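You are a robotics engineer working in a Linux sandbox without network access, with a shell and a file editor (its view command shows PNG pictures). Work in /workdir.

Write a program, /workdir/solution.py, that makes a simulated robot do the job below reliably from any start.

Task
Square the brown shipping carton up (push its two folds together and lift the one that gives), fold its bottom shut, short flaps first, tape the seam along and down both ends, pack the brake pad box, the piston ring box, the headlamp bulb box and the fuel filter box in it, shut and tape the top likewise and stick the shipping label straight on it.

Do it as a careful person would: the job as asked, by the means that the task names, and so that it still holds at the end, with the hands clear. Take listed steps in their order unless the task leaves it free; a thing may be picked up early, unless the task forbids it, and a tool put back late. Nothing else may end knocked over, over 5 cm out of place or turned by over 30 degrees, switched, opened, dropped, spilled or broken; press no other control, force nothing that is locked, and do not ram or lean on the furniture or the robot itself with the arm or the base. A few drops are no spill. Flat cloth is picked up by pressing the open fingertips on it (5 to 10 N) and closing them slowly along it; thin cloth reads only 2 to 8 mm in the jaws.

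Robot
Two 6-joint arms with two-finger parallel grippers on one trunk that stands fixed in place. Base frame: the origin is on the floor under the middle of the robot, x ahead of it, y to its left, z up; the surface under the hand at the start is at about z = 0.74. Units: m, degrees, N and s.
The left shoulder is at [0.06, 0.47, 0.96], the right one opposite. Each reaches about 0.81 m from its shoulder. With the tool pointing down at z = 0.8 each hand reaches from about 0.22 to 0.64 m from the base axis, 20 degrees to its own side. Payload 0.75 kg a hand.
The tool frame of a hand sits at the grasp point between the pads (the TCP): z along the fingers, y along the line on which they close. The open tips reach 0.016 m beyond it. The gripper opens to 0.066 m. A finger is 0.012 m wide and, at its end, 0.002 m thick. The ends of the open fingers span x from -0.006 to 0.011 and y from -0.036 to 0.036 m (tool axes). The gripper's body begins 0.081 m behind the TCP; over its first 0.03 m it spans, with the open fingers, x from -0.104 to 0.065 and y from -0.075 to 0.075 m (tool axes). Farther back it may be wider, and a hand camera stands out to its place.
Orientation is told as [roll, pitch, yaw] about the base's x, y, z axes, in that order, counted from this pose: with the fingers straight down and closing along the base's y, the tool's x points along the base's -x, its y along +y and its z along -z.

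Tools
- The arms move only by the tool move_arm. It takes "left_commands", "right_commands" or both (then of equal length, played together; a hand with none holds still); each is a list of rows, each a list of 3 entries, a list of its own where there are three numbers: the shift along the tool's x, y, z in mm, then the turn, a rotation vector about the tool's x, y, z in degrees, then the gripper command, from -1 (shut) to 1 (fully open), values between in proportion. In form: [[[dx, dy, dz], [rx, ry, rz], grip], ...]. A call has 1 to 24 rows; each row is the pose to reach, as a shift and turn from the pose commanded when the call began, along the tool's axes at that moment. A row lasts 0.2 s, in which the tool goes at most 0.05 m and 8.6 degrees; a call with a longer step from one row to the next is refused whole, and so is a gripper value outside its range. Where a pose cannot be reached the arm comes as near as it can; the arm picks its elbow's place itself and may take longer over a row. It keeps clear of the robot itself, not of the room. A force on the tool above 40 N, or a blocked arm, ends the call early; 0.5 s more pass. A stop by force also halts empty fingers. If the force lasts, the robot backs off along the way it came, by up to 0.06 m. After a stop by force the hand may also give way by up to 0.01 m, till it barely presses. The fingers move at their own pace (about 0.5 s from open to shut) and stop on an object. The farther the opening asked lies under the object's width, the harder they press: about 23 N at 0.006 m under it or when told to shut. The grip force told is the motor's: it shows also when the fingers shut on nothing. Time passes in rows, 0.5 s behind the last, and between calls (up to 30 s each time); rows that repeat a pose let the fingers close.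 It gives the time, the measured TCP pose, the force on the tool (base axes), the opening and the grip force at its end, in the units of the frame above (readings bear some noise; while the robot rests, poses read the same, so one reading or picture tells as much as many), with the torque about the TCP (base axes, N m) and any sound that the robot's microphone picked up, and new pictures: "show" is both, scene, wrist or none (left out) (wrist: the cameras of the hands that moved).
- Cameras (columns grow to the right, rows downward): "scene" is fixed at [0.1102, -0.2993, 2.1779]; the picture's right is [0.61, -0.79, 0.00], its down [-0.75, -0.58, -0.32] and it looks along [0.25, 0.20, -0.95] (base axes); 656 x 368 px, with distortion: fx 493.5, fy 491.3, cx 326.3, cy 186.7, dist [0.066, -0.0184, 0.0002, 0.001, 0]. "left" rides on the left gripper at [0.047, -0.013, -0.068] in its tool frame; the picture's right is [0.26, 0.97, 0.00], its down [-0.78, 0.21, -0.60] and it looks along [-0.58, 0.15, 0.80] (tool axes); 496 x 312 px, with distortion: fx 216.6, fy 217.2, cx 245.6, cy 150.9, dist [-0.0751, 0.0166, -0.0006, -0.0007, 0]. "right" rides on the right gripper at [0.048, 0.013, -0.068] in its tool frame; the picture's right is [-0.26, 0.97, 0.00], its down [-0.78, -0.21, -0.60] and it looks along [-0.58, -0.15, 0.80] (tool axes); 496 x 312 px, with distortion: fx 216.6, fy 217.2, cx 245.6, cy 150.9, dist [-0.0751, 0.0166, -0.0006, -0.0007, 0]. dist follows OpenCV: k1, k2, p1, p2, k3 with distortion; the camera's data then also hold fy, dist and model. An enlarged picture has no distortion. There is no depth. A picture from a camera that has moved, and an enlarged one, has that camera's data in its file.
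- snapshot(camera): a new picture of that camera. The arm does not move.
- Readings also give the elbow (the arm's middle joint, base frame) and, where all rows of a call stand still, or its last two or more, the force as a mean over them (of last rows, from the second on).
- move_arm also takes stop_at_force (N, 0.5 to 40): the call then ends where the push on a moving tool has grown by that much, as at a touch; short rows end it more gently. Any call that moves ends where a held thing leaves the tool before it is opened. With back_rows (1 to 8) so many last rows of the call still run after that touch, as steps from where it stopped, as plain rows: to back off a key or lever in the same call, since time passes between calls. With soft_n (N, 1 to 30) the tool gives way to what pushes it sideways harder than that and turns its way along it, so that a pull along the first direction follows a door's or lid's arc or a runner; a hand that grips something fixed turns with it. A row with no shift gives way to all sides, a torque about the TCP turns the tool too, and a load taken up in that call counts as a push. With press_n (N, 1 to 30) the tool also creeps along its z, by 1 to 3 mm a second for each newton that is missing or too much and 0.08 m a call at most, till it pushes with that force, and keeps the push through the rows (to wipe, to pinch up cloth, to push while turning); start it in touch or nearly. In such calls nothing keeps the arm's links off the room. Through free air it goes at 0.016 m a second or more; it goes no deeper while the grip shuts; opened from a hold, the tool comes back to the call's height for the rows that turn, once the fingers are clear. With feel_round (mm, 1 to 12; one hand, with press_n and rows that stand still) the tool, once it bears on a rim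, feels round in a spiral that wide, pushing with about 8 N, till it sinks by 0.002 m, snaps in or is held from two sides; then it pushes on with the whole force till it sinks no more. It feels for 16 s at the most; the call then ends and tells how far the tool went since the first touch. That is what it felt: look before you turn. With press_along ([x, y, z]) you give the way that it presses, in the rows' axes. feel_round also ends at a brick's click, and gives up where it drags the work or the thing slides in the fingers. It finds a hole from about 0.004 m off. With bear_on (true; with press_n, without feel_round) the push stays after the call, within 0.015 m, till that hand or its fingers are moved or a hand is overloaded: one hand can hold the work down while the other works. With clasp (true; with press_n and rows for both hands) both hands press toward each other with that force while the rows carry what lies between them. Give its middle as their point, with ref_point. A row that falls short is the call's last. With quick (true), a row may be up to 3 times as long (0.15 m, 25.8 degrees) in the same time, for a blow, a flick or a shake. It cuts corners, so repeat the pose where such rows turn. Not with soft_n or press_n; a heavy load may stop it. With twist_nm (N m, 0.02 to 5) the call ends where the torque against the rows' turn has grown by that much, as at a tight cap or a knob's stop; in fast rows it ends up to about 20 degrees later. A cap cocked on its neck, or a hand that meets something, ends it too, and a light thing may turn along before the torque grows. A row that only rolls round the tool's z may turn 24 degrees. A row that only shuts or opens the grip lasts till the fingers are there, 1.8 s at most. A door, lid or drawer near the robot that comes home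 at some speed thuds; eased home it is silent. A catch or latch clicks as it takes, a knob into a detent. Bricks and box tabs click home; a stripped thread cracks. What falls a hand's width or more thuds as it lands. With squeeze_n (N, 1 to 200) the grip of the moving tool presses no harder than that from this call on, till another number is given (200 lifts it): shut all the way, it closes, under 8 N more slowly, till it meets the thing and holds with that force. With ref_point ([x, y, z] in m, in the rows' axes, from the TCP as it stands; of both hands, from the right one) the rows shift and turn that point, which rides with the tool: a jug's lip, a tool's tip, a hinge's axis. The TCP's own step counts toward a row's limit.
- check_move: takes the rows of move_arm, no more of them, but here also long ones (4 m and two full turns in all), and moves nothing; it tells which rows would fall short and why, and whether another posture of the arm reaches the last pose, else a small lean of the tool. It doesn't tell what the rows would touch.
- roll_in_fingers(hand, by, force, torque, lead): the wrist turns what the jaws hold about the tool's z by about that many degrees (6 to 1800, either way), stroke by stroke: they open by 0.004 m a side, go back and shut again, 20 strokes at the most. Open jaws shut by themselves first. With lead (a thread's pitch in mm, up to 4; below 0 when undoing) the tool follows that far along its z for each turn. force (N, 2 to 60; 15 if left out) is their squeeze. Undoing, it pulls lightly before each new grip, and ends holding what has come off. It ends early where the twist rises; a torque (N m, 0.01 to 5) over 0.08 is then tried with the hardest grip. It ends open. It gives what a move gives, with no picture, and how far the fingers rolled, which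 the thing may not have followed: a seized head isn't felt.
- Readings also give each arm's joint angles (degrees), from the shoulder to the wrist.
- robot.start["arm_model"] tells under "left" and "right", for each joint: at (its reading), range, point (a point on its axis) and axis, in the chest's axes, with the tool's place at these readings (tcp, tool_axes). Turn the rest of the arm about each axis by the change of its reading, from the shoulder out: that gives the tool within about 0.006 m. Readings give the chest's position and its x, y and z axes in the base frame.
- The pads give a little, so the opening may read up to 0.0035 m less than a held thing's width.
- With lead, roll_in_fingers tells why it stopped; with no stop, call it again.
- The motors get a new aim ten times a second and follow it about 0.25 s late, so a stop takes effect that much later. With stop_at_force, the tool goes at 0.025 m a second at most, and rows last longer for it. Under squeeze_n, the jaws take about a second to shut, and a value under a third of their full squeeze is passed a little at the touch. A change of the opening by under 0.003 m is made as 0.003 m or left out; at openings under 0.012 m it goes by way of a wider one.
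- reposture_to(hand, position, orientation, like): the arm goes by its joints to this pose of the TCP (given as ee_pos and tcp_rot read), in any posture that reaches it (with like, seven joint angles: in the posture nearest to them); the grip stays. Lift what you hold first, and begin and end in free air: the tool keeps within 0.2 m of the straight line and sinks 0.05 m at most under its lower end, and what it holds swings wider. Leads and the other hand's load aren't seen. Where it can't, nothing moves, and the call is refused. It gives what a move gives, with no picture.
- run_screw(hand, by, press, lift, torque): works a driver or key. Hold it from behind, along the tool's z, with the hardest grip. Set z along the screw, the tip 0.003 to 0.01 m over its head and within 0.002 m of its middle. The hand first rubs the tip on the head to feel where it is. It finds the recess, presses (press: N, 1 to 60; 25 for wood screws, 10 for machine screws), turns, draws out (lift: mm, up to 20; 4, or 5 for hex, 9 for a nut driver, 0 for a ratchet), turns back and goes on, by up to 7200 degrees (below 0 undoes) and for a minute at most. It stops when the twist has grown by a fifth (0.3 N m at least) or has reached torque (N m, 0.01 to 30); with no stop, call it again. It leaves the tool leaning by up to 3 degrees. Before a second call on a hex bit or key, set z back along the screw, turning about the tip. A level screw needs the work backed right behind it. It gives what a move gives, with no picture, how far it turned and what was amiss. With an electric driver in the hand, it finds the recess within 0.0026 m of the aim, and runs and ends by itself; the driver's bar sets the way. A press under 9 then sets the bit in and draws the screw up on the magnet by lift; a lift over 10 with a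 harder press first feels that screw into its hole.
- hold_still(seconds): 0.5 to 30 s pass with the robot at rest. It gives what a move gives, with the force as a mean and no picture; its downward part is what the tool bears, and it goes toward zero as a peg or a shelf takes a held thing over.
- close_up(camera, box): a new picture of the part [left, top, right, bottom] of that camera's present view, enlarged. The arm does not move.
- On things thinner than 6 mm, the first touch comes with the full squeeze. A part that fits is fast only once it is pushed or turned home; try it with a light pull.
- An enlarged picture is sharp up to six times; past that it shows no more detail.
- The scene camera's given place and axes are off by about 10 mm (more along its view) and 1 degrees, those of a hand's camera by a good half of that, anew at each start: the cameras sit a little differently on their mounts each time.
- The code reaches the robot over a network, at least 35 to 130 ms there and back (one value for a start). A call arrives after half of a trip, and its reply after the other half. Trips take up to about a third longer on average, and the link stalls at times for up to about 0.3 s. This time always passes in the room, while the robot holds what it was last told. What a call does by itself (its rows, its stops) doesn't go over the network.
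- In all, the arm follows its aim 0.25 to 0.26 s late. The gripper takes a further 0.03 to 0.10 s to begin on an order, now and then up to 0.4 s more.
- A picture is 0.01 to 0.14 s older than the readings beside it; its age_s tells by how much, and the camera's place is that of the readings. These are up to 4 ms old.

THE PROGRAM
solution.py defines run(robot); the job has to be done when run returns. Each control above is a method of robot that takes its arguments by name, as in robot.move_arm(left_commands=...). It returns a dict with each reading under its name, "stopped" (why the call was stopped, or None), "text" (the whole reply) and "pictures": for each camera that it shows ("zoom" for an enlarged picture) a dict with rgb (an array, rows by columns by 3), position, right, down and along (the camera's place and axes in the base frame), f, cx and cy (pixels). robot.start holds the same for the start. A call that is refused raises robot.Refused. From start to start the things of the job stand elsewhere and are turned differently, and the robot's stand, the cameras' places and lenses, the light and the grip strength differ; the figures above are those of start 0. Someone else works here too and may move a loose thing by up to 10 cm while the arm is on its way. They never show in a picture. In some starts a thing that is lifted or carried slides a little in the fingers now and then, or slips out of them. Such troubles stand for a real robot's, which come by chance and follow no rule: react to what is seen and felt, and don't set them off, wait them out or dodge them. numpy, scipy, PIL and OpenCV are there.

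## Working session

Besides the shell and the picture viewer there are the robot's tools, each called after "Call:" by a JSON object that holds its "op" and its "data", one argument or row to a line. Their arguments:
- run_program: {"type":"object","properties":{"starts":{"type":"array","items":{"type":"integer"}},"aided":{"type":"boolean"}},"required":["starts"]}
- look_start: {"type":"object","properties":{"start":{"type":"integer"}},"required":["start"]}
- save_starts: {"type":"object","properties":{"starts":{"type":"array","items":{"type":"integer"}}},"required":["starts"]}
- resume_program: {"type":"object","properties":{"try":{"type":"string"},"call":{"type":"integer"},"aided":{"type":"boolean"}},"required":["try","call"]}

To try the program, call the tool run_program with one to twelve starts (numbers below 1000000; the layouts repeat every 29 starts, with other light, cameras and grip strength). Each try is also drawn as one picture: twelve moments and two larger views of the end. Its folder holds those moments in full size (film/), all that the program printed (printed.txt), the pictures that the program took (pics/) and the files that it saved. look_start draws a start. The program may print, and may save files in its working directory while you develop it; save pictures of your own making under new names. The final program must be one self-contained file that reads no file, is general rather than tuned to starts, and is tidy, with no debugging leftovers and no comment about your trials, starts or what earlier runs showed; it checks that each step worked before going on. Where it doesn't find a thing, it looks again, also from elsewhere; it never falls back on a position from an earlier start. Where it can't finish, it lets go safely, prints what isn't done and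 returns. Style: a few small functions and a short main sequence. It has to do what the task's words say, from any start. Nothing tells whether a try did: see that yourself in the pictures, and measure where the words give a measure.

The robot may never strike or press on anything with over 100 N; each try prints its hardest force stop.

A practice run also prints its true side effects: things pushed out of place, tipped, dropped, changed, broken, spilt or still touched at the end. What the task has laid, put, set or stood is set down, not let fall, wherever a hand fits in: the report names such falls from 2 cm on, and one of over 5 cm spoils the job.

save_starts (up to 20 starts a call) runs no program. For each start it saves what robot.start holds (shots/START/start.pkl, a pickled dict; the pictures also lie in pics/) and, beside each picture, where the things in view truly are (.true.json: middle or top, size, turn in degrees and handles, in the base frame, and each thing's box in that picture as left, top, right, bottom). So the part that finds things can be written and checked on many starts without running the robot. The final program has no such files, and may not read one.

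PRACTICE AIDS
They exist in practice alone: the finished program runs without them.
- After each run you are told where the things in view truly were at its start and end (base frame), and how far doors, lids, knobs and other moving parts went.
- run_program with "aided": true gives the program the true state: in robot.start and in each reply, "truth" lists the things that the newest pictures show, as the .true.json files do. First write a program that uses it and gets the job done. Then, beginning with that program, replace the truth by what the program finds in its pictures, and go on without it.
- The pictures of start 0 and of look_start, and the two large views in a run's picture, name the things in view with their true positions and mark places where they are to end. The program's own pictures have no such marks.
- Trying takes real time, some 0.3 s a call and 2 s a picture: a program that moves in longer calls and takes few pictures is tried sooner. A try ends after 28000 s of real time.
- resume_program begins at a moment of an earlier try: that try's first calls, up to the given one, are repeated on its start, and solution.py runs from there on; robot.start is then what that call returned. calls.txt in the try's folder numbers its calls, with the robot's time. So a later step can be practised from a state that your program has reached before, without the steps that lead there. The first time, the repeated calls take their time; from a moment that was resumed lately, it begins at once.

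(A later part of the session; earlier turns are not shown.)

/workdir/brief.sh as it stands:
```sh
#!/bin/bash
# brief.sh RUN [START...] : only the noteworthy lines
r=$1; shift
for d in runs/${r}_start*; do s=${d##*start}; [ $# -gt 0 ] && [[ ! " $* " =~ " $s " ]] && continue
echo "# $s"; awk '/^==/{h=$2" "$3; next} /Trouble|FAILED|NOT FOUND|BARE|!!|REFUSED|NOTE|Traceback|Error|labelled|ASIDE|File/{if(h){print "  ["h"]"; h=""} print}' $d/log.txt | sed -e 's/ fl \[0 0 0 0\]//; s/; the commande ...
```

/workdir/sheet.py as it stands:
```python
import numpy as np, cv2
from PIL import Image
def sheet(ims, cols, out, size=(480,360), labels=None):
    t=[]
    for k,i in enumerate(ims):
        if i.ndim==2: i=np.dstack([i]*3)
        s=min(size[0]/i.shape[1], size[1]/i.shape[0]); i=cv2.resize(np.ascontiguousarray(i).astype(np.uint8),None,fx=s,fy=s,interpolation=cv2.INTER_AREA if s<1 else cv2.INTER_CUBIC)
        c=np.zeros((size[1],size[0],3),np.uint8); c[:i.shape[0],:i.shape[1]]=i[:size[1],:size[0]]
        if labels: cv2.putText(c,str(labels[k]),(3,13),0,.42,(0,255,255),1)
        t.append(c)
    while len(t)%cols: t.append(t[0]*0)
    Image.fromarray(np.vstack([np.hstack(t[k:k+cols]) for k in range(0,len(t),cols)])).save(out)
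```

Call:
{"op": "run_program", "data": {
  "starts": [290,291,292,293,294,295,296,297],
  "aided": true
}}

```text
start 290: the program ran to its end; ended at 1601 s after 1002 calls; force stops 0; side effects: none; picture: runs/177_start290/film.png
truly, at the start (base frame, m): brake pad box middle [0.385, -0.308, 0.764], turned -11.0 degrees; brown shipping carton inside top [0.425, 0.125, 0.828], turned -90.0 degrees; piston ring box middle [0.372, -0.407, 0.76], turned -4.0 degrees; headlamp bulb box middle [0.534, -0.327, 0.769], turned -6.0 degrees; fuel filter box middle [0.521, -0.426, 0.768], turned -9.0 degrees; shipping label middle [0.555, 0.522, 0.824], turned -90.0 degrees; brown shipping carton right bottom flap middle [0.38, -0.08, 0.745], turned to -0.0 degrees (shut 90.0, open 0.0); brown shipping carton back bottom flap middle [0.376, -0.045, 0.752], turned to 0.0 degrees (shut 90.0, open 0.0); brown shipping carton back wall middle [0.47, -0.045, 0.752], turned to 178.0 degrees (shut 90.0, open 0.0); spares board middle [0.463, -0.368, 0.75], turned -97.0 degrees; brown shipping carton back top flap middle [0.564, -0.045, 0.752], turned to 0.0 degrees (shut 90.0, open 0.0); brown shipping carton left bottom flap middle [0.38, 0.16, 0.749], turned to 0.0 degrees (shut 90.0, open 0.0); brown shipping carton front bottom flap middle [0.376, 0.125, 0.742], turned to 0.0 degrees (shut 90.0, open 0.0); brown shipping carton left wall middle [0.47, 0.16, 0.749], turned to 2.0 degrees (shut 90.0, open 0.0); brown shipping carton front top flap middle [0.564, 0.125, 0.742], turned to 0.0 degrees (shut 90.0, open 0.0)
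truly, at the end (base frame, m): brown shipping carton middle [0.439, -0.048, 0.792], turned -136.0 degrees; shipping label middle [0.351, 0.04, 0.846], turned 135.0 degrees; brown shipping carton left top flap middle [0.434, 0.066, 0.839], turned to 90.4 degrees (shut 90.0, open 0.0); brown shipping carton left wall middle [0.464, 0.097, 0.792], turned to 87.8 degrees (shut 90.0, open 0.0); brown shipping carton back top flap middle [0.344, 0.042, 0.843], turned to 90.1 degrees (shut 90.0, open 0.0); red tape gun middle [0.496, 0.374, 0.778], turned 2.0 degrees; brown shipping carton front top flap middle [0.409, -0.017, 0.843], turned to 90.2 degrees (shut 90.0, open 0.0); brown shipping carton back wall middle [0.314, 0.073, 0.792], turned to 92.2 degrees (shut 90.0, open 0.0); tape board middle [0.495, 0.44, 0.75], turned -90.0 degrees; brown shipping carton right top flap middle [0.319, -0.041, 0.839], turned to 90.2 degrees (shut 90.0, open 0.0); label feeder middle [0.581, 0.522, 0.786], turned -90.0 degrees
truly, parts that move: brown shipping carton right bottom flap turns from 90 (shut) to 0 (open) degrees: -0 at the start, -6.2 to 150.1 on the way, 89.8 at the end; brown shipping carton back bottom flap turns from 90 (shut) to 0 (open) degrees: 0 at the start, -43.7 to 90.3 on the way, 90 at the end; brown shipping carton back wall turns from 90 (shut) to 0 (open) degrees: 178 at the start, 45 to 178 on the way, 92.2 at the end; brown shipping carton back top flap turns from 90 (shut) to 0 (open) degrees: 0 at the start, -45.5 to 90.3 on the way, 90.1 at the end; brown shipping carton left bottom flap turns from 90 (shut) to 0 (open) degrees: 0 at the start, 0 to 152.3 on the way, 89.8 at the end; brown shipping carton front bottom flap turns from 90 (shut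) to 0 (open) degrees: 0 at the start, -46.1 to 90.3 on the way, 90 at the end; brown shipping carton left wall turns from 90 (shut) to 0 (open) degrees: 2 at the start, 2 to 135 on the way, 87.8 at the end; brown shipping carton front top flap turns from 90 (shut) to 0 (open) degrees: 0 at the start, -45.6 to 90.3 on the way, 90.2 at the end

start 291: the program ran to its end; ended at 1682 s after 1025 calls; force stops 0; side effects: none; picture: runs/177_start291/film.png
truly, at the start (base frame, m): brake pad box middle [0.541, -0.304, 0.764], turned -94.0 degrees; brown shipping carton inside top [0.365, 0.11, 0.828], turned -99.0 degrees; piston ring box middle [0.441, -0.305, 0.76], turned -87.0 degrees; headlamp bulb box middle [0.541, -0.454, 0.769], turned -89.0 degrees; fuel filter box middle [0.441, -0.455, 0.768], turned -92.0 degrees; shipping label middle [0.498, 0.51, 0.824], turned -89.0 degrees; brown shipping carton left wall middle [0.414, 0.138, 0.749], turned to 2.0 degrees (shut 90.0, open 0.0); brown shipping carton left bottom flap middle [0.325, 0.152, 0.749], turned to 0.0 degrees (shut 90.0, open 0.0); brown shipping carton front bottom flap middle [0.316, 0.118, 0.742], turned to 0.0 degrees (shut 90.0, open 0.0); brown shipping carton left top flap middle [0.503, 0.125, 0.749], turned to 0.0 degrees (shut 90.0, open 0.0); brown shipping carton front top flap middle [0.502, 0.09, 0.742], turned to 0.0 degrees (shut 90.0, open 0.0); red tape gun middle [0.438, 0.363, 0.778], turned 1.0 degrees; brown shipping carton back wall middle [0.383, -0.064, 0.752], turned to 178.0 degrees (shut 90.0, open 0.0); brown shipping carton back bottom flap middle [0.291, -0.05, 0.752], turned to 0.0 degrees (shut 90.0, open 0.0); brown shipping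 carton back top flap middle [0.476, -0.078, 0.752], turned to 0.0 degrees (shut 90.0, open 0.0); tape board middle [0.439, 0.427, 0.75], turned -89.0 degrees
truly, at the end (base frame, m): brown shipping carton middle [0.436, -0.04, 0.792], turned -137.0 degrees; shipping label middle [0.353, 0.052, 0.846], turned 133.0 degrees; brown shipping carton front top flap middle [0.407, -0.009, 0.843], turned to 90.2 degrees (shut 90.0, open 0.0); brown shipping carton left top flap middle [0.433, 0.074, 0.839], turned to 90.4 degrees (shut 90.0, open 0.0); brown shipping carton back top flap middle [0.342, 0.05, 0.843], turned to 90.1 degrees (shut 90.0, open 0.0); brown shipping carton right top flap middle [0.316, -0.032, 0.839], turned to 90.6 degrees (shut 90.0, open 0.0); brown shipping carton left wall middle [0.463, 0.104, 0.792], turned to 87.8 degrees (shut 90.0, open 0.0); brown shipping carton right wall middle [0.286, -0.063, 0.792], turned to 87.8 degrees (shut 90.0, open 0.0); brown shipping carton back wall middle [0.313, 0.082, 0.792], turned to 92.2 degrees (shut 90.0, open 0.0); carton leaflet middle [0.795, 0.062, 0.873], turned -100.0 degrees; spares board middle [0.491, -0.389, 0.75], turned -180.0 degrees
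truly, parts that move: brown shipping carton left wall turns from 90 (shut) to 0 (open) degrees: 2 at the start, 2 to 135 on the way, 87.8 at the end; brown shipping carton left bottom flap turns from 90 (shut) to 0 (open) degrees: 0 at the start, 0 to 152.1 on the way, 89.8 at the end; brown shipping carton front bottom flap turns from 90 (shut) to 0 (open) degrees: 0 at the start, -44.7 to 90.3 on the way, 90 at the end; brown shipping carton left top flap turns from 90 (shut) to 0 (open) degrees: 0 at the start, 0 to 151.8 on the way, 90.4 at the end; brown shipping carton front top flap turns from 90 (shut) to 0 (open) degrees: 0 at the start, -46.1 to 90.3 on the way, 90.2 at the end; brown shipping carton back wall turns from 90 (shut) to 0 (open) degrees: 178 at the start, 45 to 178 on the way, 92.2 at the end; brown shipping carton back bottom flap turns from 90 (shut) to 0 (open) degrees: 0 at the start, -44.1 to 90.3 on the way, 90 at the end; brown shipping carton back top flap turns from 90 (shut) to 0 (open) degrees: 0 at the start, -43.8 to 90.3 on the way, 90.1 at the end

start 292: the program ran to its end; ended at 1707 s after 1076 calls; force stops 2, the hardest at 42 N; side effects: none; picture: runs/177_start292/film.png
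truly, at the start (base frame, m): brake pad box middle [0.516, -0.458, 0.764], turned 172.0 degrees; brown shipping carton inside top [0.402, 0.001, 0.828], turned -95.0 degrees; piston ring box middle [0.523, -0.358, 0.76], turned 179.0 degrees; headlamp bulb box middle [0.366, -0.447, 0.769], turned 177.0 degrees; fuel filter box middle [0.374, -0.347, 0.768], turned 174.0 degrees; shipping label middle [0.496, 0.459, 0.824], turned -93.0 degrees; brown shipping carton left bottom flap middle [0.36, 0.04, 0.749], turned to 0.0 degrees (shut 90.0, open 0.0); brown shipping carton front bottom flap middle [0.353, 0.005, 0.742], turned to 0.0 degrees (shut 90.0, open 0.0); brown shipping carton left wall middle [0.449, 0.032, 0.749], turned to 2.0 degrees (shut 90.0, open 0.0); brown shipping carton back bottom flap middle [0.339, -0.164, 0.752], turned to 0.0 degrees (shut 90.0, open 0.0); brown shipping carton left top flap middle [0.539, 0.025, 0.749], turned to 0.0 degrees (shut 90.0, open 0.0); brown shipping carton front top flap middle [0.54, -0.011, 0.742], turned to 0.0 degrees (shut 90.0, open 0.0); brown shipping carton back wall middle [0.432, -0.172, 0.752], turned to 178.0 degrees (shut 90.0, open 0.0); spares board middle [0.435, -0.402, 0.75], turned 86.0 degrees; brown shipping carton back top flap middle [0.526, -0.18, 0.752], turned to 0.0 degrees (shut 90.0, open 0.0); red tape gun middle [0.427, 0.316, 0.778], turned -3.0 degrees
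truly, at the end (base frame, m): brown shipping carton middle [0.443, -0.049, 0.792], turned -135.0 degrees; shipping label middle [0.354, 0.038, 0.846], turned 136.0 degrees; brown shipping carton left top flap middle [0.436, 0.065, 0.839], turned to 90.7 degrees (shut 90.0, open 0.0); brown shipping carton back top flap middle [0.346, 0.039, 0.843], turned to 90.0 degrees (shut 90.0, open 0.0); brown shipping carton front top flap middle [0.412, -0.018, 0.843], turned to 90.2 degrees (shut 90.0, open 0.0); brown shipping carton left wall middle [0.465, 0.097, 0.792], turned to 87.9 degrees (shut 90.0, open 0.0); brown shipping carton back wall middle [0.315, 0.069, 0.792], turned to 92.1 degrees (shut 90.0, open 0.0); brown shipping carton right top flap middle [0.323, -0.045, 0.839], turned to 90.2 degrees (shut 90.0, open 0.0); red tape gun middle [0.431, 0.315, 0.778], turned 0.0 degrees; brown shipping carton right wall middle [0.294, -0.077, 0.792], turned to 87.9 degrees (shut 90.0, open 0.0); tape board middle [0.432, 0.38, 0.75], turned -93.0 degrees; label feeder middle [0.522, 0.458, 0.786], turned -93.0 degrees; carton leaflet middle [0.755, 0.095, 0.873], turned -88.0 degrees
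truly, parts that move: brown shipping carton left bottom flap turns from 90 (shut) to 0 (open) degrees: 0 at the start, 0 to 152.5 on the way, 89.8 at the end; brown shipping carton front bottom flap turns from 90 (shut) to 0 (open) degrees: 0 at the start, -45 to 90.3 on the way, 90 at the end; brown shipping carton left wall turns from 90 (shut) to 0 (open) degrees: 2 at the start, 2 to 135 on the way, 87.9 at the end; brown shipping carton back bottom flap turns from 90 (shut) to 0 (open) degrees: 0 at the start, -45.1 to 90.3 on the way, 90 at the end; brown shipping carton left top flap turns from 90 (shut) to 0 (open) degrees: 0 at the start, 0 to 152.3 on the way, 90.7 at the end; brown shipping carton front top flap turns from 90 (shut) to 0 (open) degrees: 0 at the start, -46.4 to 90.3 on the way, 90.2 at the end; brown shipping carton back wall turns from 90 (shut) to 0 (open) degrees: 178 at the start, 45 to 178 on the way, 92.1 at the end; brown shipping carton back top flap turns from 90 (shut) to 0 (open) degrees: 0 at the start, -46.1 to 90.3 on the way, 90 at the end

start 293: the program ran to its end; ended at 1870 s after 1212 calls; force stops 0; side effects: none; picture: runs/177_start293/film.png
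truly, at the start (base frame, m): brown shipping carton middle [0.414, -0.013, 0.742], turned -96.0 degrees; brake pad box middle [0.435, -0.424, 0.764], turned -17.0 degrees; brown shipping carton inside top [0.37, -0.008, 0.828], turned -96.0 degrees; piston ring box middle [0.412, -0.522, 0.76], turned -10.0 degrees; headlamp bulb box middle [0.581, -0.458, 0.769], turned -12.0 degrees; fuel filter box middle [0.558, -0.556, 0.768], turned -15.0 degrees; shipping label middle [0.504, 0.413, 0.824], turned -92.0 degrees; brown shipping carton back wall middle [0.397, -0.182, 0.752], turned to 178.0 degrees (shut 90.0, open 0.0); brown shipping carton left bottom flap middle [0.328, 0.032, 0.749], turned to 0.0 degrees (shut 90.0, open 0.0); brown shipping carton back top flap middle [0.49, -0.191, 0.752], turned to 0.0 degrees (shut 90.0, open 0.0); brown shipping carton front bottom flap middle [0.321, -0.003, 0.742], turned to 0.0 degrees (shut 90.0, open 0.0); brown shipping carton back bottom flap middle [0.304, -0.172, 0.752], turned to 0.0 degrees (shut 90.0, open 0.0); brown shipping carton left wall middle [0.418, 0.022, 0.749], turned to 2.0 degrees (shut 90.0, open 0.0); spares board middle [0.507, -0.492, 0.75], turned -103.0 degrees; brown shipping carton left top flap middle [0.507, 0.013, 0.749], turned to 0.0 degrees (shut 90.0, open 0.0); brown shipping carton front top flap middle [0.508, -0.022, 0.742], turned to 0.0 degrees (shut 90.0, open 0.0)
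truly, at the end (base frame, m): brown shipping carton middle [0.434, -0.054, 0.792], turned -139.0 degrees; shipping label middle [0.352, 0.037, 0.847], turned 132.0 degrees; brown shipping carton front top flap middle [0.406, -0.022, 0.843], turned to 90.2 degrees (shut 90.0, open 0.0); brown shipping carton back top flap middle [0.344, 0.039, 0.844], turned to 88.6 degrees (shut 90.0, open 0.0); brown shipping carton right top flap middle [0.315, -0.042, 0.839], turned to 90.2 degrees (shut 90.0, open 0.0); brown shipping carton left top flap middle [0.435, 0.06, 0.839], turned to 90.4 degrees (shut 90.0, open 0.0); brown shipping carton back wall middle [0.315, 0.072, 0.792], turned to 92.2 degrees (shut 90.0, open 0.0); brown shipping carton right wall middle [0.283, -0.072, 0.792], turned to 87.8 degrees (shut 90.0, open 0.0); brown shipping carton left wall middle [0.466, 0.089, 0.792], turned to 87.8 degrees (shut 90.0, open 0.0)
truly, parts that move: brown shipping carton back wall turns from 90 (shut) to 0 (open) degrees: 178 at the start, 45 to 178 on the way, 92.2 at the end; brown shipping carton left bottom flap turns from 90 (shut) to 0 (open) degrees: 0 at the start, 0 to 152 on the way, 89.8 at the end; brown shipping carton back top flap turns from 90 (shut) to 0 (open) degrees: 0 at the start, -46.4 to 90.3 on the way, 88.6 at the end; brown shipping carton front bottom flap turns from 90 (shut) to 0 (open) degrees: 0 at the start, -45.3 to 90.3 on the way, 90 at the end; brown shipping carton back bottom flap turns from 90 (shut) to 0 (open) degrees: 0 at the start, -44.2 to 90.3 on the way, 90 at the end; brown shipping carton left wall turns from 90 (shut) to 0 (open) degrees: 2 at the start, 2 to 135 on the way, 87.8 at the end; brown shipping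 carton left top flap turns from 90 (shut) to 0 (open) degrees: 0 at the start, 0 to 151.9 on the way, 90.4 at the end; brown shipping carton front top flap turns from 90 (shut) to 0 (open) degrees: 0 at the start, -46.3 to 90.3 on the way, 90.2 at the end

start 294: the program ran to its end; ended at 1698 s after 1036 calls; force stops 0; side effects: none; picture: runs/177_start294/film.png
truly, at the start (base frame, m): brown shipping carton middle [0.42, 0.075, 0.742], turned -90.0 degrees; brake pad box middle [0.563, -0.405, 0.764], turned -174.0 degrees; brown shipping carton inside top [0.375, 0.075, 0.828], turned -90.0 degrees; piston ring box middle [0.546, -0.307, 0.76], turned -167.0 degrees; headlamp bulb box middle [0.416, -0.432, 0.769], turned -169.0 degrees; fuel filter box middle [0.398, -0.333, 0.768], turned -172.0 degrees; shipping label middle [0.505, 0.472, 0.824], turned -90.0 degrees; brown shipping carton back wall middle [0.42, -0.095, 0.752], turned to 178.0 degrees (shut 90.0, open 0.0); brown shipping carton back bottom flap middle [0.326, -0.095, 0.752], turned to 0.0 degrees (shut 90.0, open 0.0); brown shipping carton left bottom flap middle [0.33, 0.11, 0.749], turned to 0.0 degrees (shut 90.0, open 0.0); brown shipping carton back top flap middle [0.514, -0.095, 0.752], turned to 0.0 degrees (shut 90.0, open 0.0); brown shipping carton front bottom flap middle [0.326, 0.075, 0.742], turned to 0.0 degrees (shut 90.0, open 0.0); brown shipping carton left wall middle [0.42, 0.11, 0.749], turned to 2.0 degrees (shut 90.0, open 0.0); spares board middle [0.471, -0.371, 0.75], turned 100.0 degrees; brown shipping carton left top flap middle [0.51, 0.11, 0.749], turned to 0.0 degrees (shut 90.0, open 0.0); brown shipping carton front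 top flap middle [0.514, 0.075, 0.742], turned to 0.0 degrees (shut 90.0, open 0.0)
truly, at the end (base frame, m): brown shipping carton middle [0.443, -0.053, 0.792], turned -135.0 degrees; shipping label middle [0.359, 0.031, 0.846], turned 134.0 degrees; brown shipping carton front top flap middle [0.412, -0.022, 0.843], turned to 90.2 degrees (shut 90.0, open 0.0); brown shipping carton back top flap middle [0.347, 0.036, 0.843], turned to 90.1 degrees (shut 90.0, open 0.0); brown shipping carton left top flap middle [0.437, 0.061, 0.839], turned to 90.1 degrees (shut 90.0, open 0.0); brown shipping carton right top flap middle [0.322, -0.047, 0.839], turned to 89.9 degrees (shut 90.0, open 0.0); brown shipping carton back wall middle [0.316, 0.066, 0.792], turned to 92.2 degrees (shut 90.0, open 0.0); brown shipping carton left wall middle [0.466, 0.092, 0.792], turned to 87.8 degrees (shut 90.0, open 0.0); brown shipping carton right wall middle [0.293, -0.079, 0.792], turned to 87.8 degrees (shut 90.0, open 0.0); red tape gun middle [0.453, 0.317, 0.778], turned 1.0 degrees; carton leaflet middle [0.77, -0.02, 0.873], turned -90.0 degrees
truly, parts that move: brown shipping carton back wall turns from 90 (shut) to 0 (open) degrees: 178 at the start, 45 to 178 on the way, 92.2 at the end; brown shipping carton back bottom flap turns from 90 (shut) to 0 (open) degrees: 0 at the start, -45.4 to 90.3 on the way, 90 at the end; brown shipping carton left bottom flap turns from 90 (shut) to 0 (open) degrees: 0 at the start, 0 to 151.8 on the way, 89.8 at the end; brown shipping carton back top flap turns from 90 (shut) to 0 (open) degrees: 0 at the start, -45.6 to 90.3 on the way, 90.1 at the end; brown shipping carton front bottom flap turns from 90 (shut) to 0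 (open) degrees: 0 at the start, -42.8 to 90.3 on the way, 90 at the end; brown shipping carton left wall turns from 90 (shut) to 0 (open) degrees: 2 at the start, 2 to 135 on the way, 87.8 at the end; brown shipping carton left top flap turns from 90 (shut) to 0 (open) degrees: 0 at the start, 0 to 151.3 on the way, 90.1 at the end; brown shipping carton front top flap turns from 90 (shut) to 0 (open) degrees: 0 at the start, -46.2 to 90.3 on the way, 90.2 at the end

start 295: the program ran to its end; ended at 1653 s after 1049 calls; force stops 0; side effects: none; picture: runs/177_start295/film.png
truly, at the start (base frame, m): brake pad box middle [0.373, -0.493, 0.764], turned 89.0 degrees; brown shipping carton inside top [0.421, 0.065, 0.828], turned -85.0 degrees; piston ring box middle [0.473, -0.488, 0.76], turned 96.0 degrees; headlamp bulb box middle [0.365, -0.343, 0.769], turned 94.0 degrees; fuel filter box middle [0.465, -0.338, 0.768], turned 91.0 degrees; shipping label middle [0.499, 0.465, 0.824], turned -87.0 degrees; brown shipping carton back bottom flap middle [0.386, -0.108, 0.752], turned to 0.0 degrees (shut 90.0, open 0.0); brown shipping carton left bottom flap middle [0.373, 0.096, 0.749], turned to 0.0 degrees (shut 90.0, open 0.0); brown shipping carton front bottom flap middle [0.372, 0.061, 0.742], turned to 0.0 degrees (shut 90.0, open 0.0); brown shipping carton back wall middle [0.48, -0.101, 0.752], turned to 178.0 degrees (shut 90.0, open 0.0); spares board middle [0.418, -0.406, 0.75], turned 3.0 degrees; brown shipping carton left wall middle [0.463, 0.104, 0.749], turned to 2.0 degrees (shut 90.0, open 0.0); brown shipping carton back top flap middle [0.573, -0.093, 0.752], turned to 0.0 degrees (shut 90.0, open 0.0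); brown shipping carton left top flap middle [0.552, 0.111, 0.749], turned to 0.0 degrees (shut 90.0, open 0.0); brown shipping carton front top flap middle [0.559, 0.076, 0.742], turned to 0.0 degrees (shut 90.0, open 0.0); red tape gun middle [0.445, 0.316, 0.778], turned 3.0 degrees
truly, at the end (base frame, m): brown shipping carton middle [0.436, -0.046, 0.792], turned -137.0 degrees; shipping label middle [0.35, 0.044, 0.846], turned 132.0 degrees; brown shipping carton left top flap middle [0.433, 0.068, 0.839], turned to 90.3 degrees (shut 90.0, open 0.0); brown shipping carton front top flap middle [0.406, -0.015, 0.843], turned to 90.2 degrees (shut 90.0, open 0.0); brown shipping carton back top flap middle [0.342, 0.045, 0.843], turned to 90.3 degrees (shut 90.0, open 0.0); carton leaflet middle [0.761, -0.026, 0.873], turned -80.0 degrees; brown shipping carton left wall middle [0.463, 0.098, 0.792], turned to 87.8 degrees (shut 90.0, open 0.0); brown shipping carton back wall middle [0.312, 0.076, 0.792], turned to 92.2 degrees (shut 90.0, open 0.0); brown shipping carton right top flap middle [0.316, -0.038, 0.839], turned to 90.1 degrees (shut 90.0, open 0.0); red tape gun middle [0.451, 0.315, 0.778], turned 5.0 degrees; brown shipping carton right wall middle [0.285, -0.068, 0.792], turned to 87.8 degrees (shut 90.0, open 0.0); spares board middle [0.418, -0.406, 0.75], turned 3.0 degrees; tape board middle [0.443, 0.38, 0.75], turned -87.0 degrees; label feeder middle [0.525, 0.467, 0.786], turned -87.0 degrees
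truly, parts that move: brown shipping carton back bottom flap turns from 90 (shut) to 0 (open) degrees: 0 at the start, -47.6 to 90.3 on the way, 90 at the end; brown shipping carton left bottom flap turns from 90 (shut) to 0 (open) degrees: 0 at the start, 0 to 152.4 on the way, 89.8 at the end; brown shipping carton front bottom flap turns from 90 (shut) to 0 (open) degrees: 0 at the start, -42.5 to 90.3 on the way, 90 at the end; brown shipping carton back wall turns from 90 (shut) to 0 (open) degrees: 178 at the start, 45 to 178 on the way, 92.2 at the end; brown shipping carton left wall turns from 90 (shut) to 0 (open) degrees: 2 at the start, 2 to 135 on the way, 87.8 at the end; brown shipping carton back top flap turns from 90 (shut) to 0 (open) degrees: 0 at the start, -45 to 90.3 on the way, 90.3 at the end; brown shipping carton left top flap turns from 90 (shut) to 0 (open) degrees: 0 at the start, 0 to 151.9 on the way, 90.3 at the end; brown shipping carton front top flap turns from 90 (shut) to 0 (open) degrees: 0 at the start, -46.9 to 90.3 on the way, 90.2 at the end

start 296: the program ran to its end; ended at 1486 s after 818 calls; force stops 0; side effects: none; picture: runs/177_start296/film.png
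truly, at the start (base frame, m): brake pad box middle [0.515, -0.564, 0.764], turned 98.0 degrees; brown shipping carton inside top [0.43, 0.02, 0.828], turned -83.0 degrees; piston ring box middle [0.613, -0.544, 0.76], turned 105.0 degrees; headlamp bulb box middle [0.485, -0.417, 0.769], turned 103.0 degrees; fuel filter box middle [0.583, -0.397, 0.768], turned 100.0 degrees; shipping label middle [0.551, 0.421, 0.824], turned -91.0 degrees; brown shipping carton left bottom flap middle [0.381, 0.049, 0.749], turned to 0.0 degrees (shut 90.0, open 0.0); brown shipping carton front bottom flap middle [0.381, 0.013, 0.742], turned to 0.0 degrees (shut 90.0, open 0.0); brown shipping carton left wall middle [0.47, 0.06, 0.749], turned to 2.0 degrees (shut 90.0, open 0.0); brown shipping carton back bottom flap middle [0.403, -0.155, 0.752], turned to 0.0 degrees (shut 90.0, open 0.0); brown shipping carton back wall middle [0.496, -0.143, 0.752], turned to 178.0 degrees (shut 90.0, open 0.0); brown shipping carton left top flap middle [0.559, 0.072, 0.749], turned to 0.0 degrees (shut 90.0, open 0.0); brown shipping carton front top flap middle [0.568, 0.038, 0.742], turned to 0.0 degrees (shut 90.0, open 0.0); red tape gun middle [0.487, 0.275, 0.778], turned -1.0 degrees; brown shipping carton back top flap middle [0.589, -0.131, 0.752], turned to 0.0 degrees (shut 90.0, open 0.0); spares board middle [0.547, -0.471, 0.75], turned 12.0 degrees
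truly, at the end (base frame, m): brown shipping carton middle [0.31, 0.066, 0.876], turned -130.0 degrees; brake pad box middle [0.515, -0.564, 0.764], turned 98.0 degrees; brown shipping carton inside top [0.376, 0.01, 0.921], turned -130.0 degrees; piston ring box middle [0.613, -0.544, 0.76], turned 105.0 degrees; headlamp bulb box middle [0.485, -0.417, 0.769], turned 103.0 degrees; fuel filter box middle [0.583, -0.397, 0.768], turned 100.0 degrees; shipping label middle [0.551, 0.421, 0.824], turned -91.0 degrees; brown shipping carton front bottom flap middle [0.336, 0.043, 0.953], turned to 53.4 degrees (shut 90.0, open 0.0); brown shipping carton back bottom flap middle [0.412, -0.029, 0.953], turned to 53.4 degrees (shut 90.0, open 0.0); brown shipping carton right bottom flap middle [0.324, -0.054, 0.923], turned to 90.1 degrees (shut 90.0, open 0.0); brown shipping carton right wall middle [0.295, -0.086, 0.876], turned to 87.8 degrees (shut 90.0, open 0.0); brown shipping carton left bottom flap middle [0.424, 0.068, 0.923], turned to 90.5 degrees (shut 90.0, open 0.0); brown shipping carton back wall middle [0.438, -0.051, 0.876], turned to 92.2 degrees (shut 90.0, open 0.0); brown shipping carton left wall middle [0.453, 0.1, 0.876], turned to 87.8 degrees (shut 90.0, open 0.0); brown shipping carton right top flap middle [0.295, -0.086, 0.787], turned to 0.0 degrees (shut 90.0, open 0.0); brown shipping carton front top flap middle [0.311, 0.065, 0.783], turned to 1.0 degrees (shut 90.0, open 0.0)
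truly, parts that move: brown shipping carton left bottom flap turns from 90 (shut) to 0 (open) degrees: 0 at the start, 0 to 152.4 on the way, 90.5 at the end; brown shipping carton front bottom flap turns from 90 (shut) to 0 (open) degrees: 0 at the start, -43.9 to 90.3 on the way, 53.4 at the end; brown shipping carton left wall turns from 90 (shut) to 0 (open) degrees: 2 at the start, 2 to 135 on the way, 87.8 at the end; brown shipping carton back bottom flap turns from 90 (shut) to 0 (open) degrees: 0 at the start, -43.4 to 90.3 on the way, 53.4 at the end; brown shipping carton back wall turns from 90 (shut) to 0 (open) degrees: 178 at the start, 45 to 178 on the way, 92.2 at the end; brown shipping carton left top flap turns from 90 (shut) to 0 (open) degrees: 0 at the start, 0 to 0.1 on the way, 0 at the end; brown shipping carton front top flap turns from 90 (shut) to 0 (open) degrees: 0 at the start, -1.6 to 4.3 on the way, 1 at the end; brown shipping carton back top flap turns from 90 (shut) to 0 (open) degrees: 0 at the start, -1.5 to 2.9 on the way, -1.3 at the end

start 297: the program ran to its end; ended at 1597 s after 1030 calls; force stops 0; side effects: none; picture: runs/177_start297/film.png
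truly, at the start (base frame, m): brake pad box middle [0.405, -0.365, 0.764], turned -7.0 degrees; brown shipping carton inside top [0.393, -0.004, 0.828], turned -99.0 degrees; piston ring box middle [0.4, -0.465, 0.76], turned 0.0 degrees; headlamp bulb box middle [0.554, -0.373, 0.769], turned -2.0 degrees; fuel filter box middle [0.549, -0.473, 0.768], turned -5.0 degrees; shipping label middle [0.533, 0.414, 0.824], turned -89.0 degrees; spares board middle [0.487, -0.42, 0.75], turned -93.0 degrees; brown shipping carton back top flap middle [0.502, -0.194, 0.752], turned to 0.0 degrees (shut 90.0, open 0.0); brown shipping carton back wall middle [0.409, -0.178, 0.752], turned to 178.0 degrees (shut 90.0, open 0.0); brown shipping carton left bottom flap middle [0.354, 0.038, 0.749], turned to 0.0 degrees (shut 90.0, open 0.0); brown shipping carton back bottom flap middle [0.317, -0.163, 0.752], turned to 0.0 degrees (shut 90.0, open 0.0); brown shipping carton front bottom flap middle [0.344, 0.004, 0.742], turned to 0.0 degrees (shut 90.0, open 0.0); brown shipping carton left wall middle [0.442, 0.024, 0.749], turned to 2.0 degrees (shut 90.0, open 0.0); brown shipping carton left top flap middle [0.531, 0.009, 0.749], turned to 0.0 degrees (shut 90.0, open 0.0); brown shipping carton front top flap middle [0.529, -0.026, 0.742], turned to 0.0 degrees (shut 90.0, open 0.0); red tape gun middle [0.473, 0.267, 0.778], turned 1.0 degrees
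truly, at the end (base frame, m): brown shipping carton middle [0.437, -0.052, 0.792], turned -139.0 degrees; shipping label middle [0.355, 0.04, 0.846], turned 131.0 degrees; brown shipping carton left top flap middle [0.437, 0.061, 0.839], turned to 90.5 degrees (shut 90.0, open 0.0); brown shipping carton back top flap middle [0.345, 0.041, 0.843], turned to 90.1 degrees (shut 90.0, open 0.0); brown shipping carton front top flap middle [0.408, -0.02, 0.843], turned to 90.2 degrees (shut 90.0, open 0.0); brown shipping carton left wall middle [0.468, 0.091, 0.792], turned to 87.8 degrees (shut 90.0, open 0.0); brown shipping carton back wall middle [0.317, 0.073, 0.792], turned to 92.2 degrees (shut 90.0, open 0.0); brown shipping carton right top flap middle [0.317, -0.041, 0.839], turned to 90.5 degrees (shut 90.0, open 0.0); red tape gun middle [0.479, 0.264, 0.778], turned -1.0 degrees; brown shipping carton back bottom flap middle [0.345, 0.041, 0.742], turned to 90.0 degrees (shut 90.0, open 0.0); tape board middle [0.474, 0.331, 0.75], turned -89.0 degrees; brown shipping carton right wall middle [0.285, -0.07, 0.792], turned to 87.8 degrees (shut 90.0, open 0.0); label feeder middle [0.559, 0.414, 0.786], turned -89.0 degrees
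truly, parts that move: brown shipping carton back top flap turns from 90 (shut) to 0 (open) degrees: 0 at the start, -43.6 to 90.3 on the way, 90.1 at the end; brown shipping carton back wall turns from 90 (shut) to 0 (open) degrees: 178 at the start, 45 to 178 on the way, 92.2 at the end; brown shipping carton left bottom flap turns from 90 (shut) to 0 (open) degrees: 0 at the start, 0 to 152.2 on the way, 89.8 at the end; brown shipping carton back bottom flap turns from 90 (shut) to 0 (open) degrees: 0 at the start, -43.9 to 90.3 on the way, 90 at the end; brown shipping carton front bottom flap turns from 90 (shut) to 0 (open) degrees: 0 at the start, -46.2 to 90.3 on the way, 90 at the end; brown shipping carton left wall turns from 90 (shut) to 0 (open) degrees: 2 at the start, 2 to 135.1 on the way, 87.8 at the end; brown shipping carton left top flap turns from 90 (shut) to 0 (open) degrees: 0 at the start, 0 to 151.5 on the way, 90.5 at the end; brown shipping carton front top flap turns from 90 (shut) to 0 (open) degrees: 0 at the start, -45.9 to 90.3 on the way, 90.2 at the end
```

```bash
cd /workdir; ./brief.sh 177; sed -n '/== 5/,$p' runs/177_start296/log.txt | cut -c1-220
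```

```text
# 290
 [12 put_label_on]
 labelled False LABEL [480 242 31] yaw -44 tilt 0
 labelled True LABEL [1 37 53] yaw 1 tilt 0
# 291
 [12 put_label_on]
 labelled False LABEL [420 273 31] yaw -42 tilt 0
 labelled True LABEL [6 38 53] yaw -0 tilt 0
# 292
 [1 square_up]
 NOTE 96 stopped in row 3 (left hand): the force on the tool passed its limit at 40 N (the readings are from after the stop)
T: square the carton up: a fingertip slipped off its fold
 NOTE 124 stopped in row 3 (left hand): the force on the tool passed its limit at 42 N (the readings are from after the stop)
 [5 shut_and_tape]
 held [3 -4 -8] ASIDE-13 f5 [2 -4 -14] ASIDE-13 f7 [3 0 2] f5 [3 -1 2] f5.5
 [11 shut_and_tape]
 held [3 -4 -7] ASIDE-13 f8 [2 -3 -14] ASIDE-13 f5.5 [6 9 -3] f8 [3 4 5] f5.5
 [12 put_label_on]
 labelled False LABEL [399 231 31] yaw -48 tilt 0
 labelled True LABEL [2 38 53] yaw 1 tilt 0
# 293
 [5 shut_and_tape]
 NOTE 421 left hand out of reach, approached as far as the arm can: row 1 (row 1: the arm can't take that pose from this posture; short by 0.0 m and 3
 [11 shut_and_tape]
 held [3 0 -8] ASIDE-13 f5 [4 1 -13] ASIDE-13 f3 [4 13 5] f8 [2 6 1] f5.5
 BARE tape [47 47 45 43 41 41] [2 1 32] [58 61 61 62 62 60] [56 55 55]
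 held [5 1 -1] ASIDE-3 f3
 BARE tape [47 46 43 41 37 37] [3 4 31] [58 61 61 62 60 60] [56 55 56]
 [12 put_label_on]
 labelled False LABEL [362 217 31] yaw -43 tilt 0
 labelled True LABEL [2 36 54] yaw 1 tilt 1
# 294
 [12 put_label_on]
 labelled False LABEL [413 243 31] yaw -44 tilt 0
 labelled True LABEL [3 32 53] yaw -1 tilt 0
# 295
 [1 square_up]
 114 (0.453,0.010) az 96 sh 71 lying fl [0 3 -1 0] m 32 !! TRUE (0.451,-0.024) az 95 sh 90 lying fl [0 1 0 0]
 [12 put_label_on]
 labelled False LABEL [395 244 31] yaw -40 tilt 0
 labelled True LABEL [2 38 53] yaw -1 tilt 0
# 296
 [5 shut_and_tape]
T: hold the long flaps shut: a long flap is not down
T: hold the long flaps shut: a long flap is not down
T: hold the long flaps shut: a long flap is not down
T: shut and tape the carton: could not hold the long flaps shut
T: hold the long flaps shut: a long flap is not down
T: hold the long flaps shut: a long flap is not down
T: hold the long flaps shut: a long flap is not down
T: shut and tape the carton: could not hold the long flaps shut
T: hold the long flaps shut: a long flap is not down
T: hold the long flaps shut: a long flap is not down
T: hold the long flaps shut: a long flap is not down
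T: shut and tape the carton: could not hold the long flaps shut
T: hold the long flaps shut: a long flap is not down
T: hold the long flaps shut: a long flap is not down
T: hold the long flaps shut: a long flap is not down
T: shut and tape the carton: could not hold the long flaps shut
T: hold the long flaps shut: a long flap is not down
T: hold the long flaps shut: a long flap is not down
T: hold the long flaps shut: a long flap is not down
T: shut and tape the carton: could not hold the long flaps shut
T: hold the long flaps shut: a long flap is not down
T: hold the long flaps shut: a long flap is not down
T: hold the long flaps shut: a long flap is not down
T: shut and tape the carton: could not hold the long flaps shut
FAILED could not shut and tape the carton
# 297
 [12 put_label_on]
 labelled False LABEL [381 198 31] yaw -40 tilt 0
 labelled True LABEL [3 37 53] yaw -0 tilt 0
== 5 shut_and_tape 248 t=523
Trouble in trying to hold the long flaps shut: a long flap is not down
  290 (0.371,0.030) az 45 sh 88 fl [90 91 54 55] m 64 
Trouble in trying to hold the long flaps shut: a long flap is not down
Trouble in trying to hold the long flaps shut: a long flap is not down
Trouble in trying to shut and tape the carton: could not hold the long flaps shut
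Trouble in trying to hold the long flaps shut: a long flap is not down
Trouble in trying to hold the long flaps shut: a long flap is not down
Trouble in trying to hold the long flaps shut: a long flap is not down
Trouble in trying to shut and tape the carton: could not hold the long flaps shut
Trouble in trying to hold the long flaps shut: a long flap is not down
Trouble in trying to hold the long flaps shut: a long flap is not down
Trouble in trying to hold the long flaps shut: a long flap is not down
Trouble in trying to shut and tape the carton: could not hold the long flaps shut
Trouble in trying to hold the long flaps shut: a long flap is not down
  568 (0.371,0.020) az 47 sh 88 fl [89 92 54 56] m 60 
Trouble in trying to hold the long flaps shut: a long flap is not down
Trouble in trying to hold the long flaps shut: a long flap is not down
Trouble in trying to shut and tape the carton: could not hold the long flaps shut
Trouble in trying to hold the long flaps shut: a long flap is not down
Trouble in trying to hold the long flaps shut: a long flap is not down
Trouble in trying to hold the long flaps shut: a long flap is not down
Trouble in trying to shut and tape the carton: could not hold the long flaps shut
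Trouble in trying to hold the long flaps shut: a long flap is not down
Trouble in trying to hold the long flaps shut: a long flap is not down
Trouble in trying to hold the long flaps shut: a long flap is not down
Trouble in trying to shut and tape the carton: could not hold the long flaps shut
FAILED could not shut and tape the carton
== end call 818 t 1485.5
```

```bash
cd /workdir && cat runs/177_start296/log.txt | head -24 | cut -c1-200; ls runs/177_start296/pics | sed -n 1,400p | awk -F_ '$1>=248 && $1<330' | grep png | tr '\n' ' '; cat pm.py; cat once.py
```

```text
== 0 survey 0 t=0
  4 (0.478,-0.064) az 98 sh 2 lying fl [0 0 0 0] m 30 
   touch l 9.8 F14
   touch r 9.6 F14
  76 tape gun [393 260] -0 m 34 err [-1  1  0] 0
  78 spares board [ 541 -472] 101 m 33 err [-6 -1 -1] -1
   offsets [ 0.8 -0.2  0.2 -1.3 -0.1 -1.4] [-0.1 -0.3  0.3 -0.1  1.1  2.8]
== 1 square_up 78 t=204
  80 (0.484,-0.063) az 95 sh 2 lying fl [0 0 0 0] m 42 
   touch l 16.3 F12
  88 (0.437,-0.079) az 98 sh 2 lying fl [0 0 0 0] m 37 
   touch l 2.3 F8 r 2.7 F2
  112 (0.446,-0.060) az 99 sh 90 lying fl [ 0  0 -2  0] m 65 
   wrist (0.443,-0.061) az 99 sh 90 lying fl [ 0  2 -2  0] 
== 2 stand_up 117 t=292
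  137 (0.372,0.020) az 48 sh 76 fl [ 3 -2 -2 -1] m 59 gauge [-3. -0. -1.]
== 3 spread 137 t=330
  161 (0.370,0.025) az 44 sh 91 fl [  3  -2 -23 -24] m 70 
== 4 fold_short_flaps 161 t=378
  193 (0.371,0.028) az 44 sh 88 fl [ 69  -2 -23 -23] m 76 
  221 (0.371,0.030) az 44 sh 88 fl [ 69  65 -23 -23] m 73 
  248 (0.370,0.030) az 45 sh 88 fl [ 91  95 -24 -23] m 68 
== 5 shut_and_tape 248 t=523
Trouble in trying to hold the long flaps shut: a long flap is not down
252_zoom.png 253_scene.png 254_zoom.png 255_scene.png 262_zoom.png 280_zoom.png 281_scene.png 282_zoom.png 283_scene.png 284_zoom.png 285_scene.png 294_zoom.png 319_zoom.png 324_zoom.png 325_scene.png import sys, glob, numpy as np
from PIL import Image
from sheet import sheet
run=sys.argv[1]; fs=[glob.glob(f'runs/{run}/pics/{int(n):03d}_*.png')[0] for n in sys.argv[2:]]
sheet([np.array(Image.open(f).convert('RGB')) for f in fs],3,'v/a.png',(496,312),[f.split('/')[-1] for f in fs])
_u = Job.until; Job.until = lambda s, d, a, w, tries=3: _u(s, d, a, w, 1)
```

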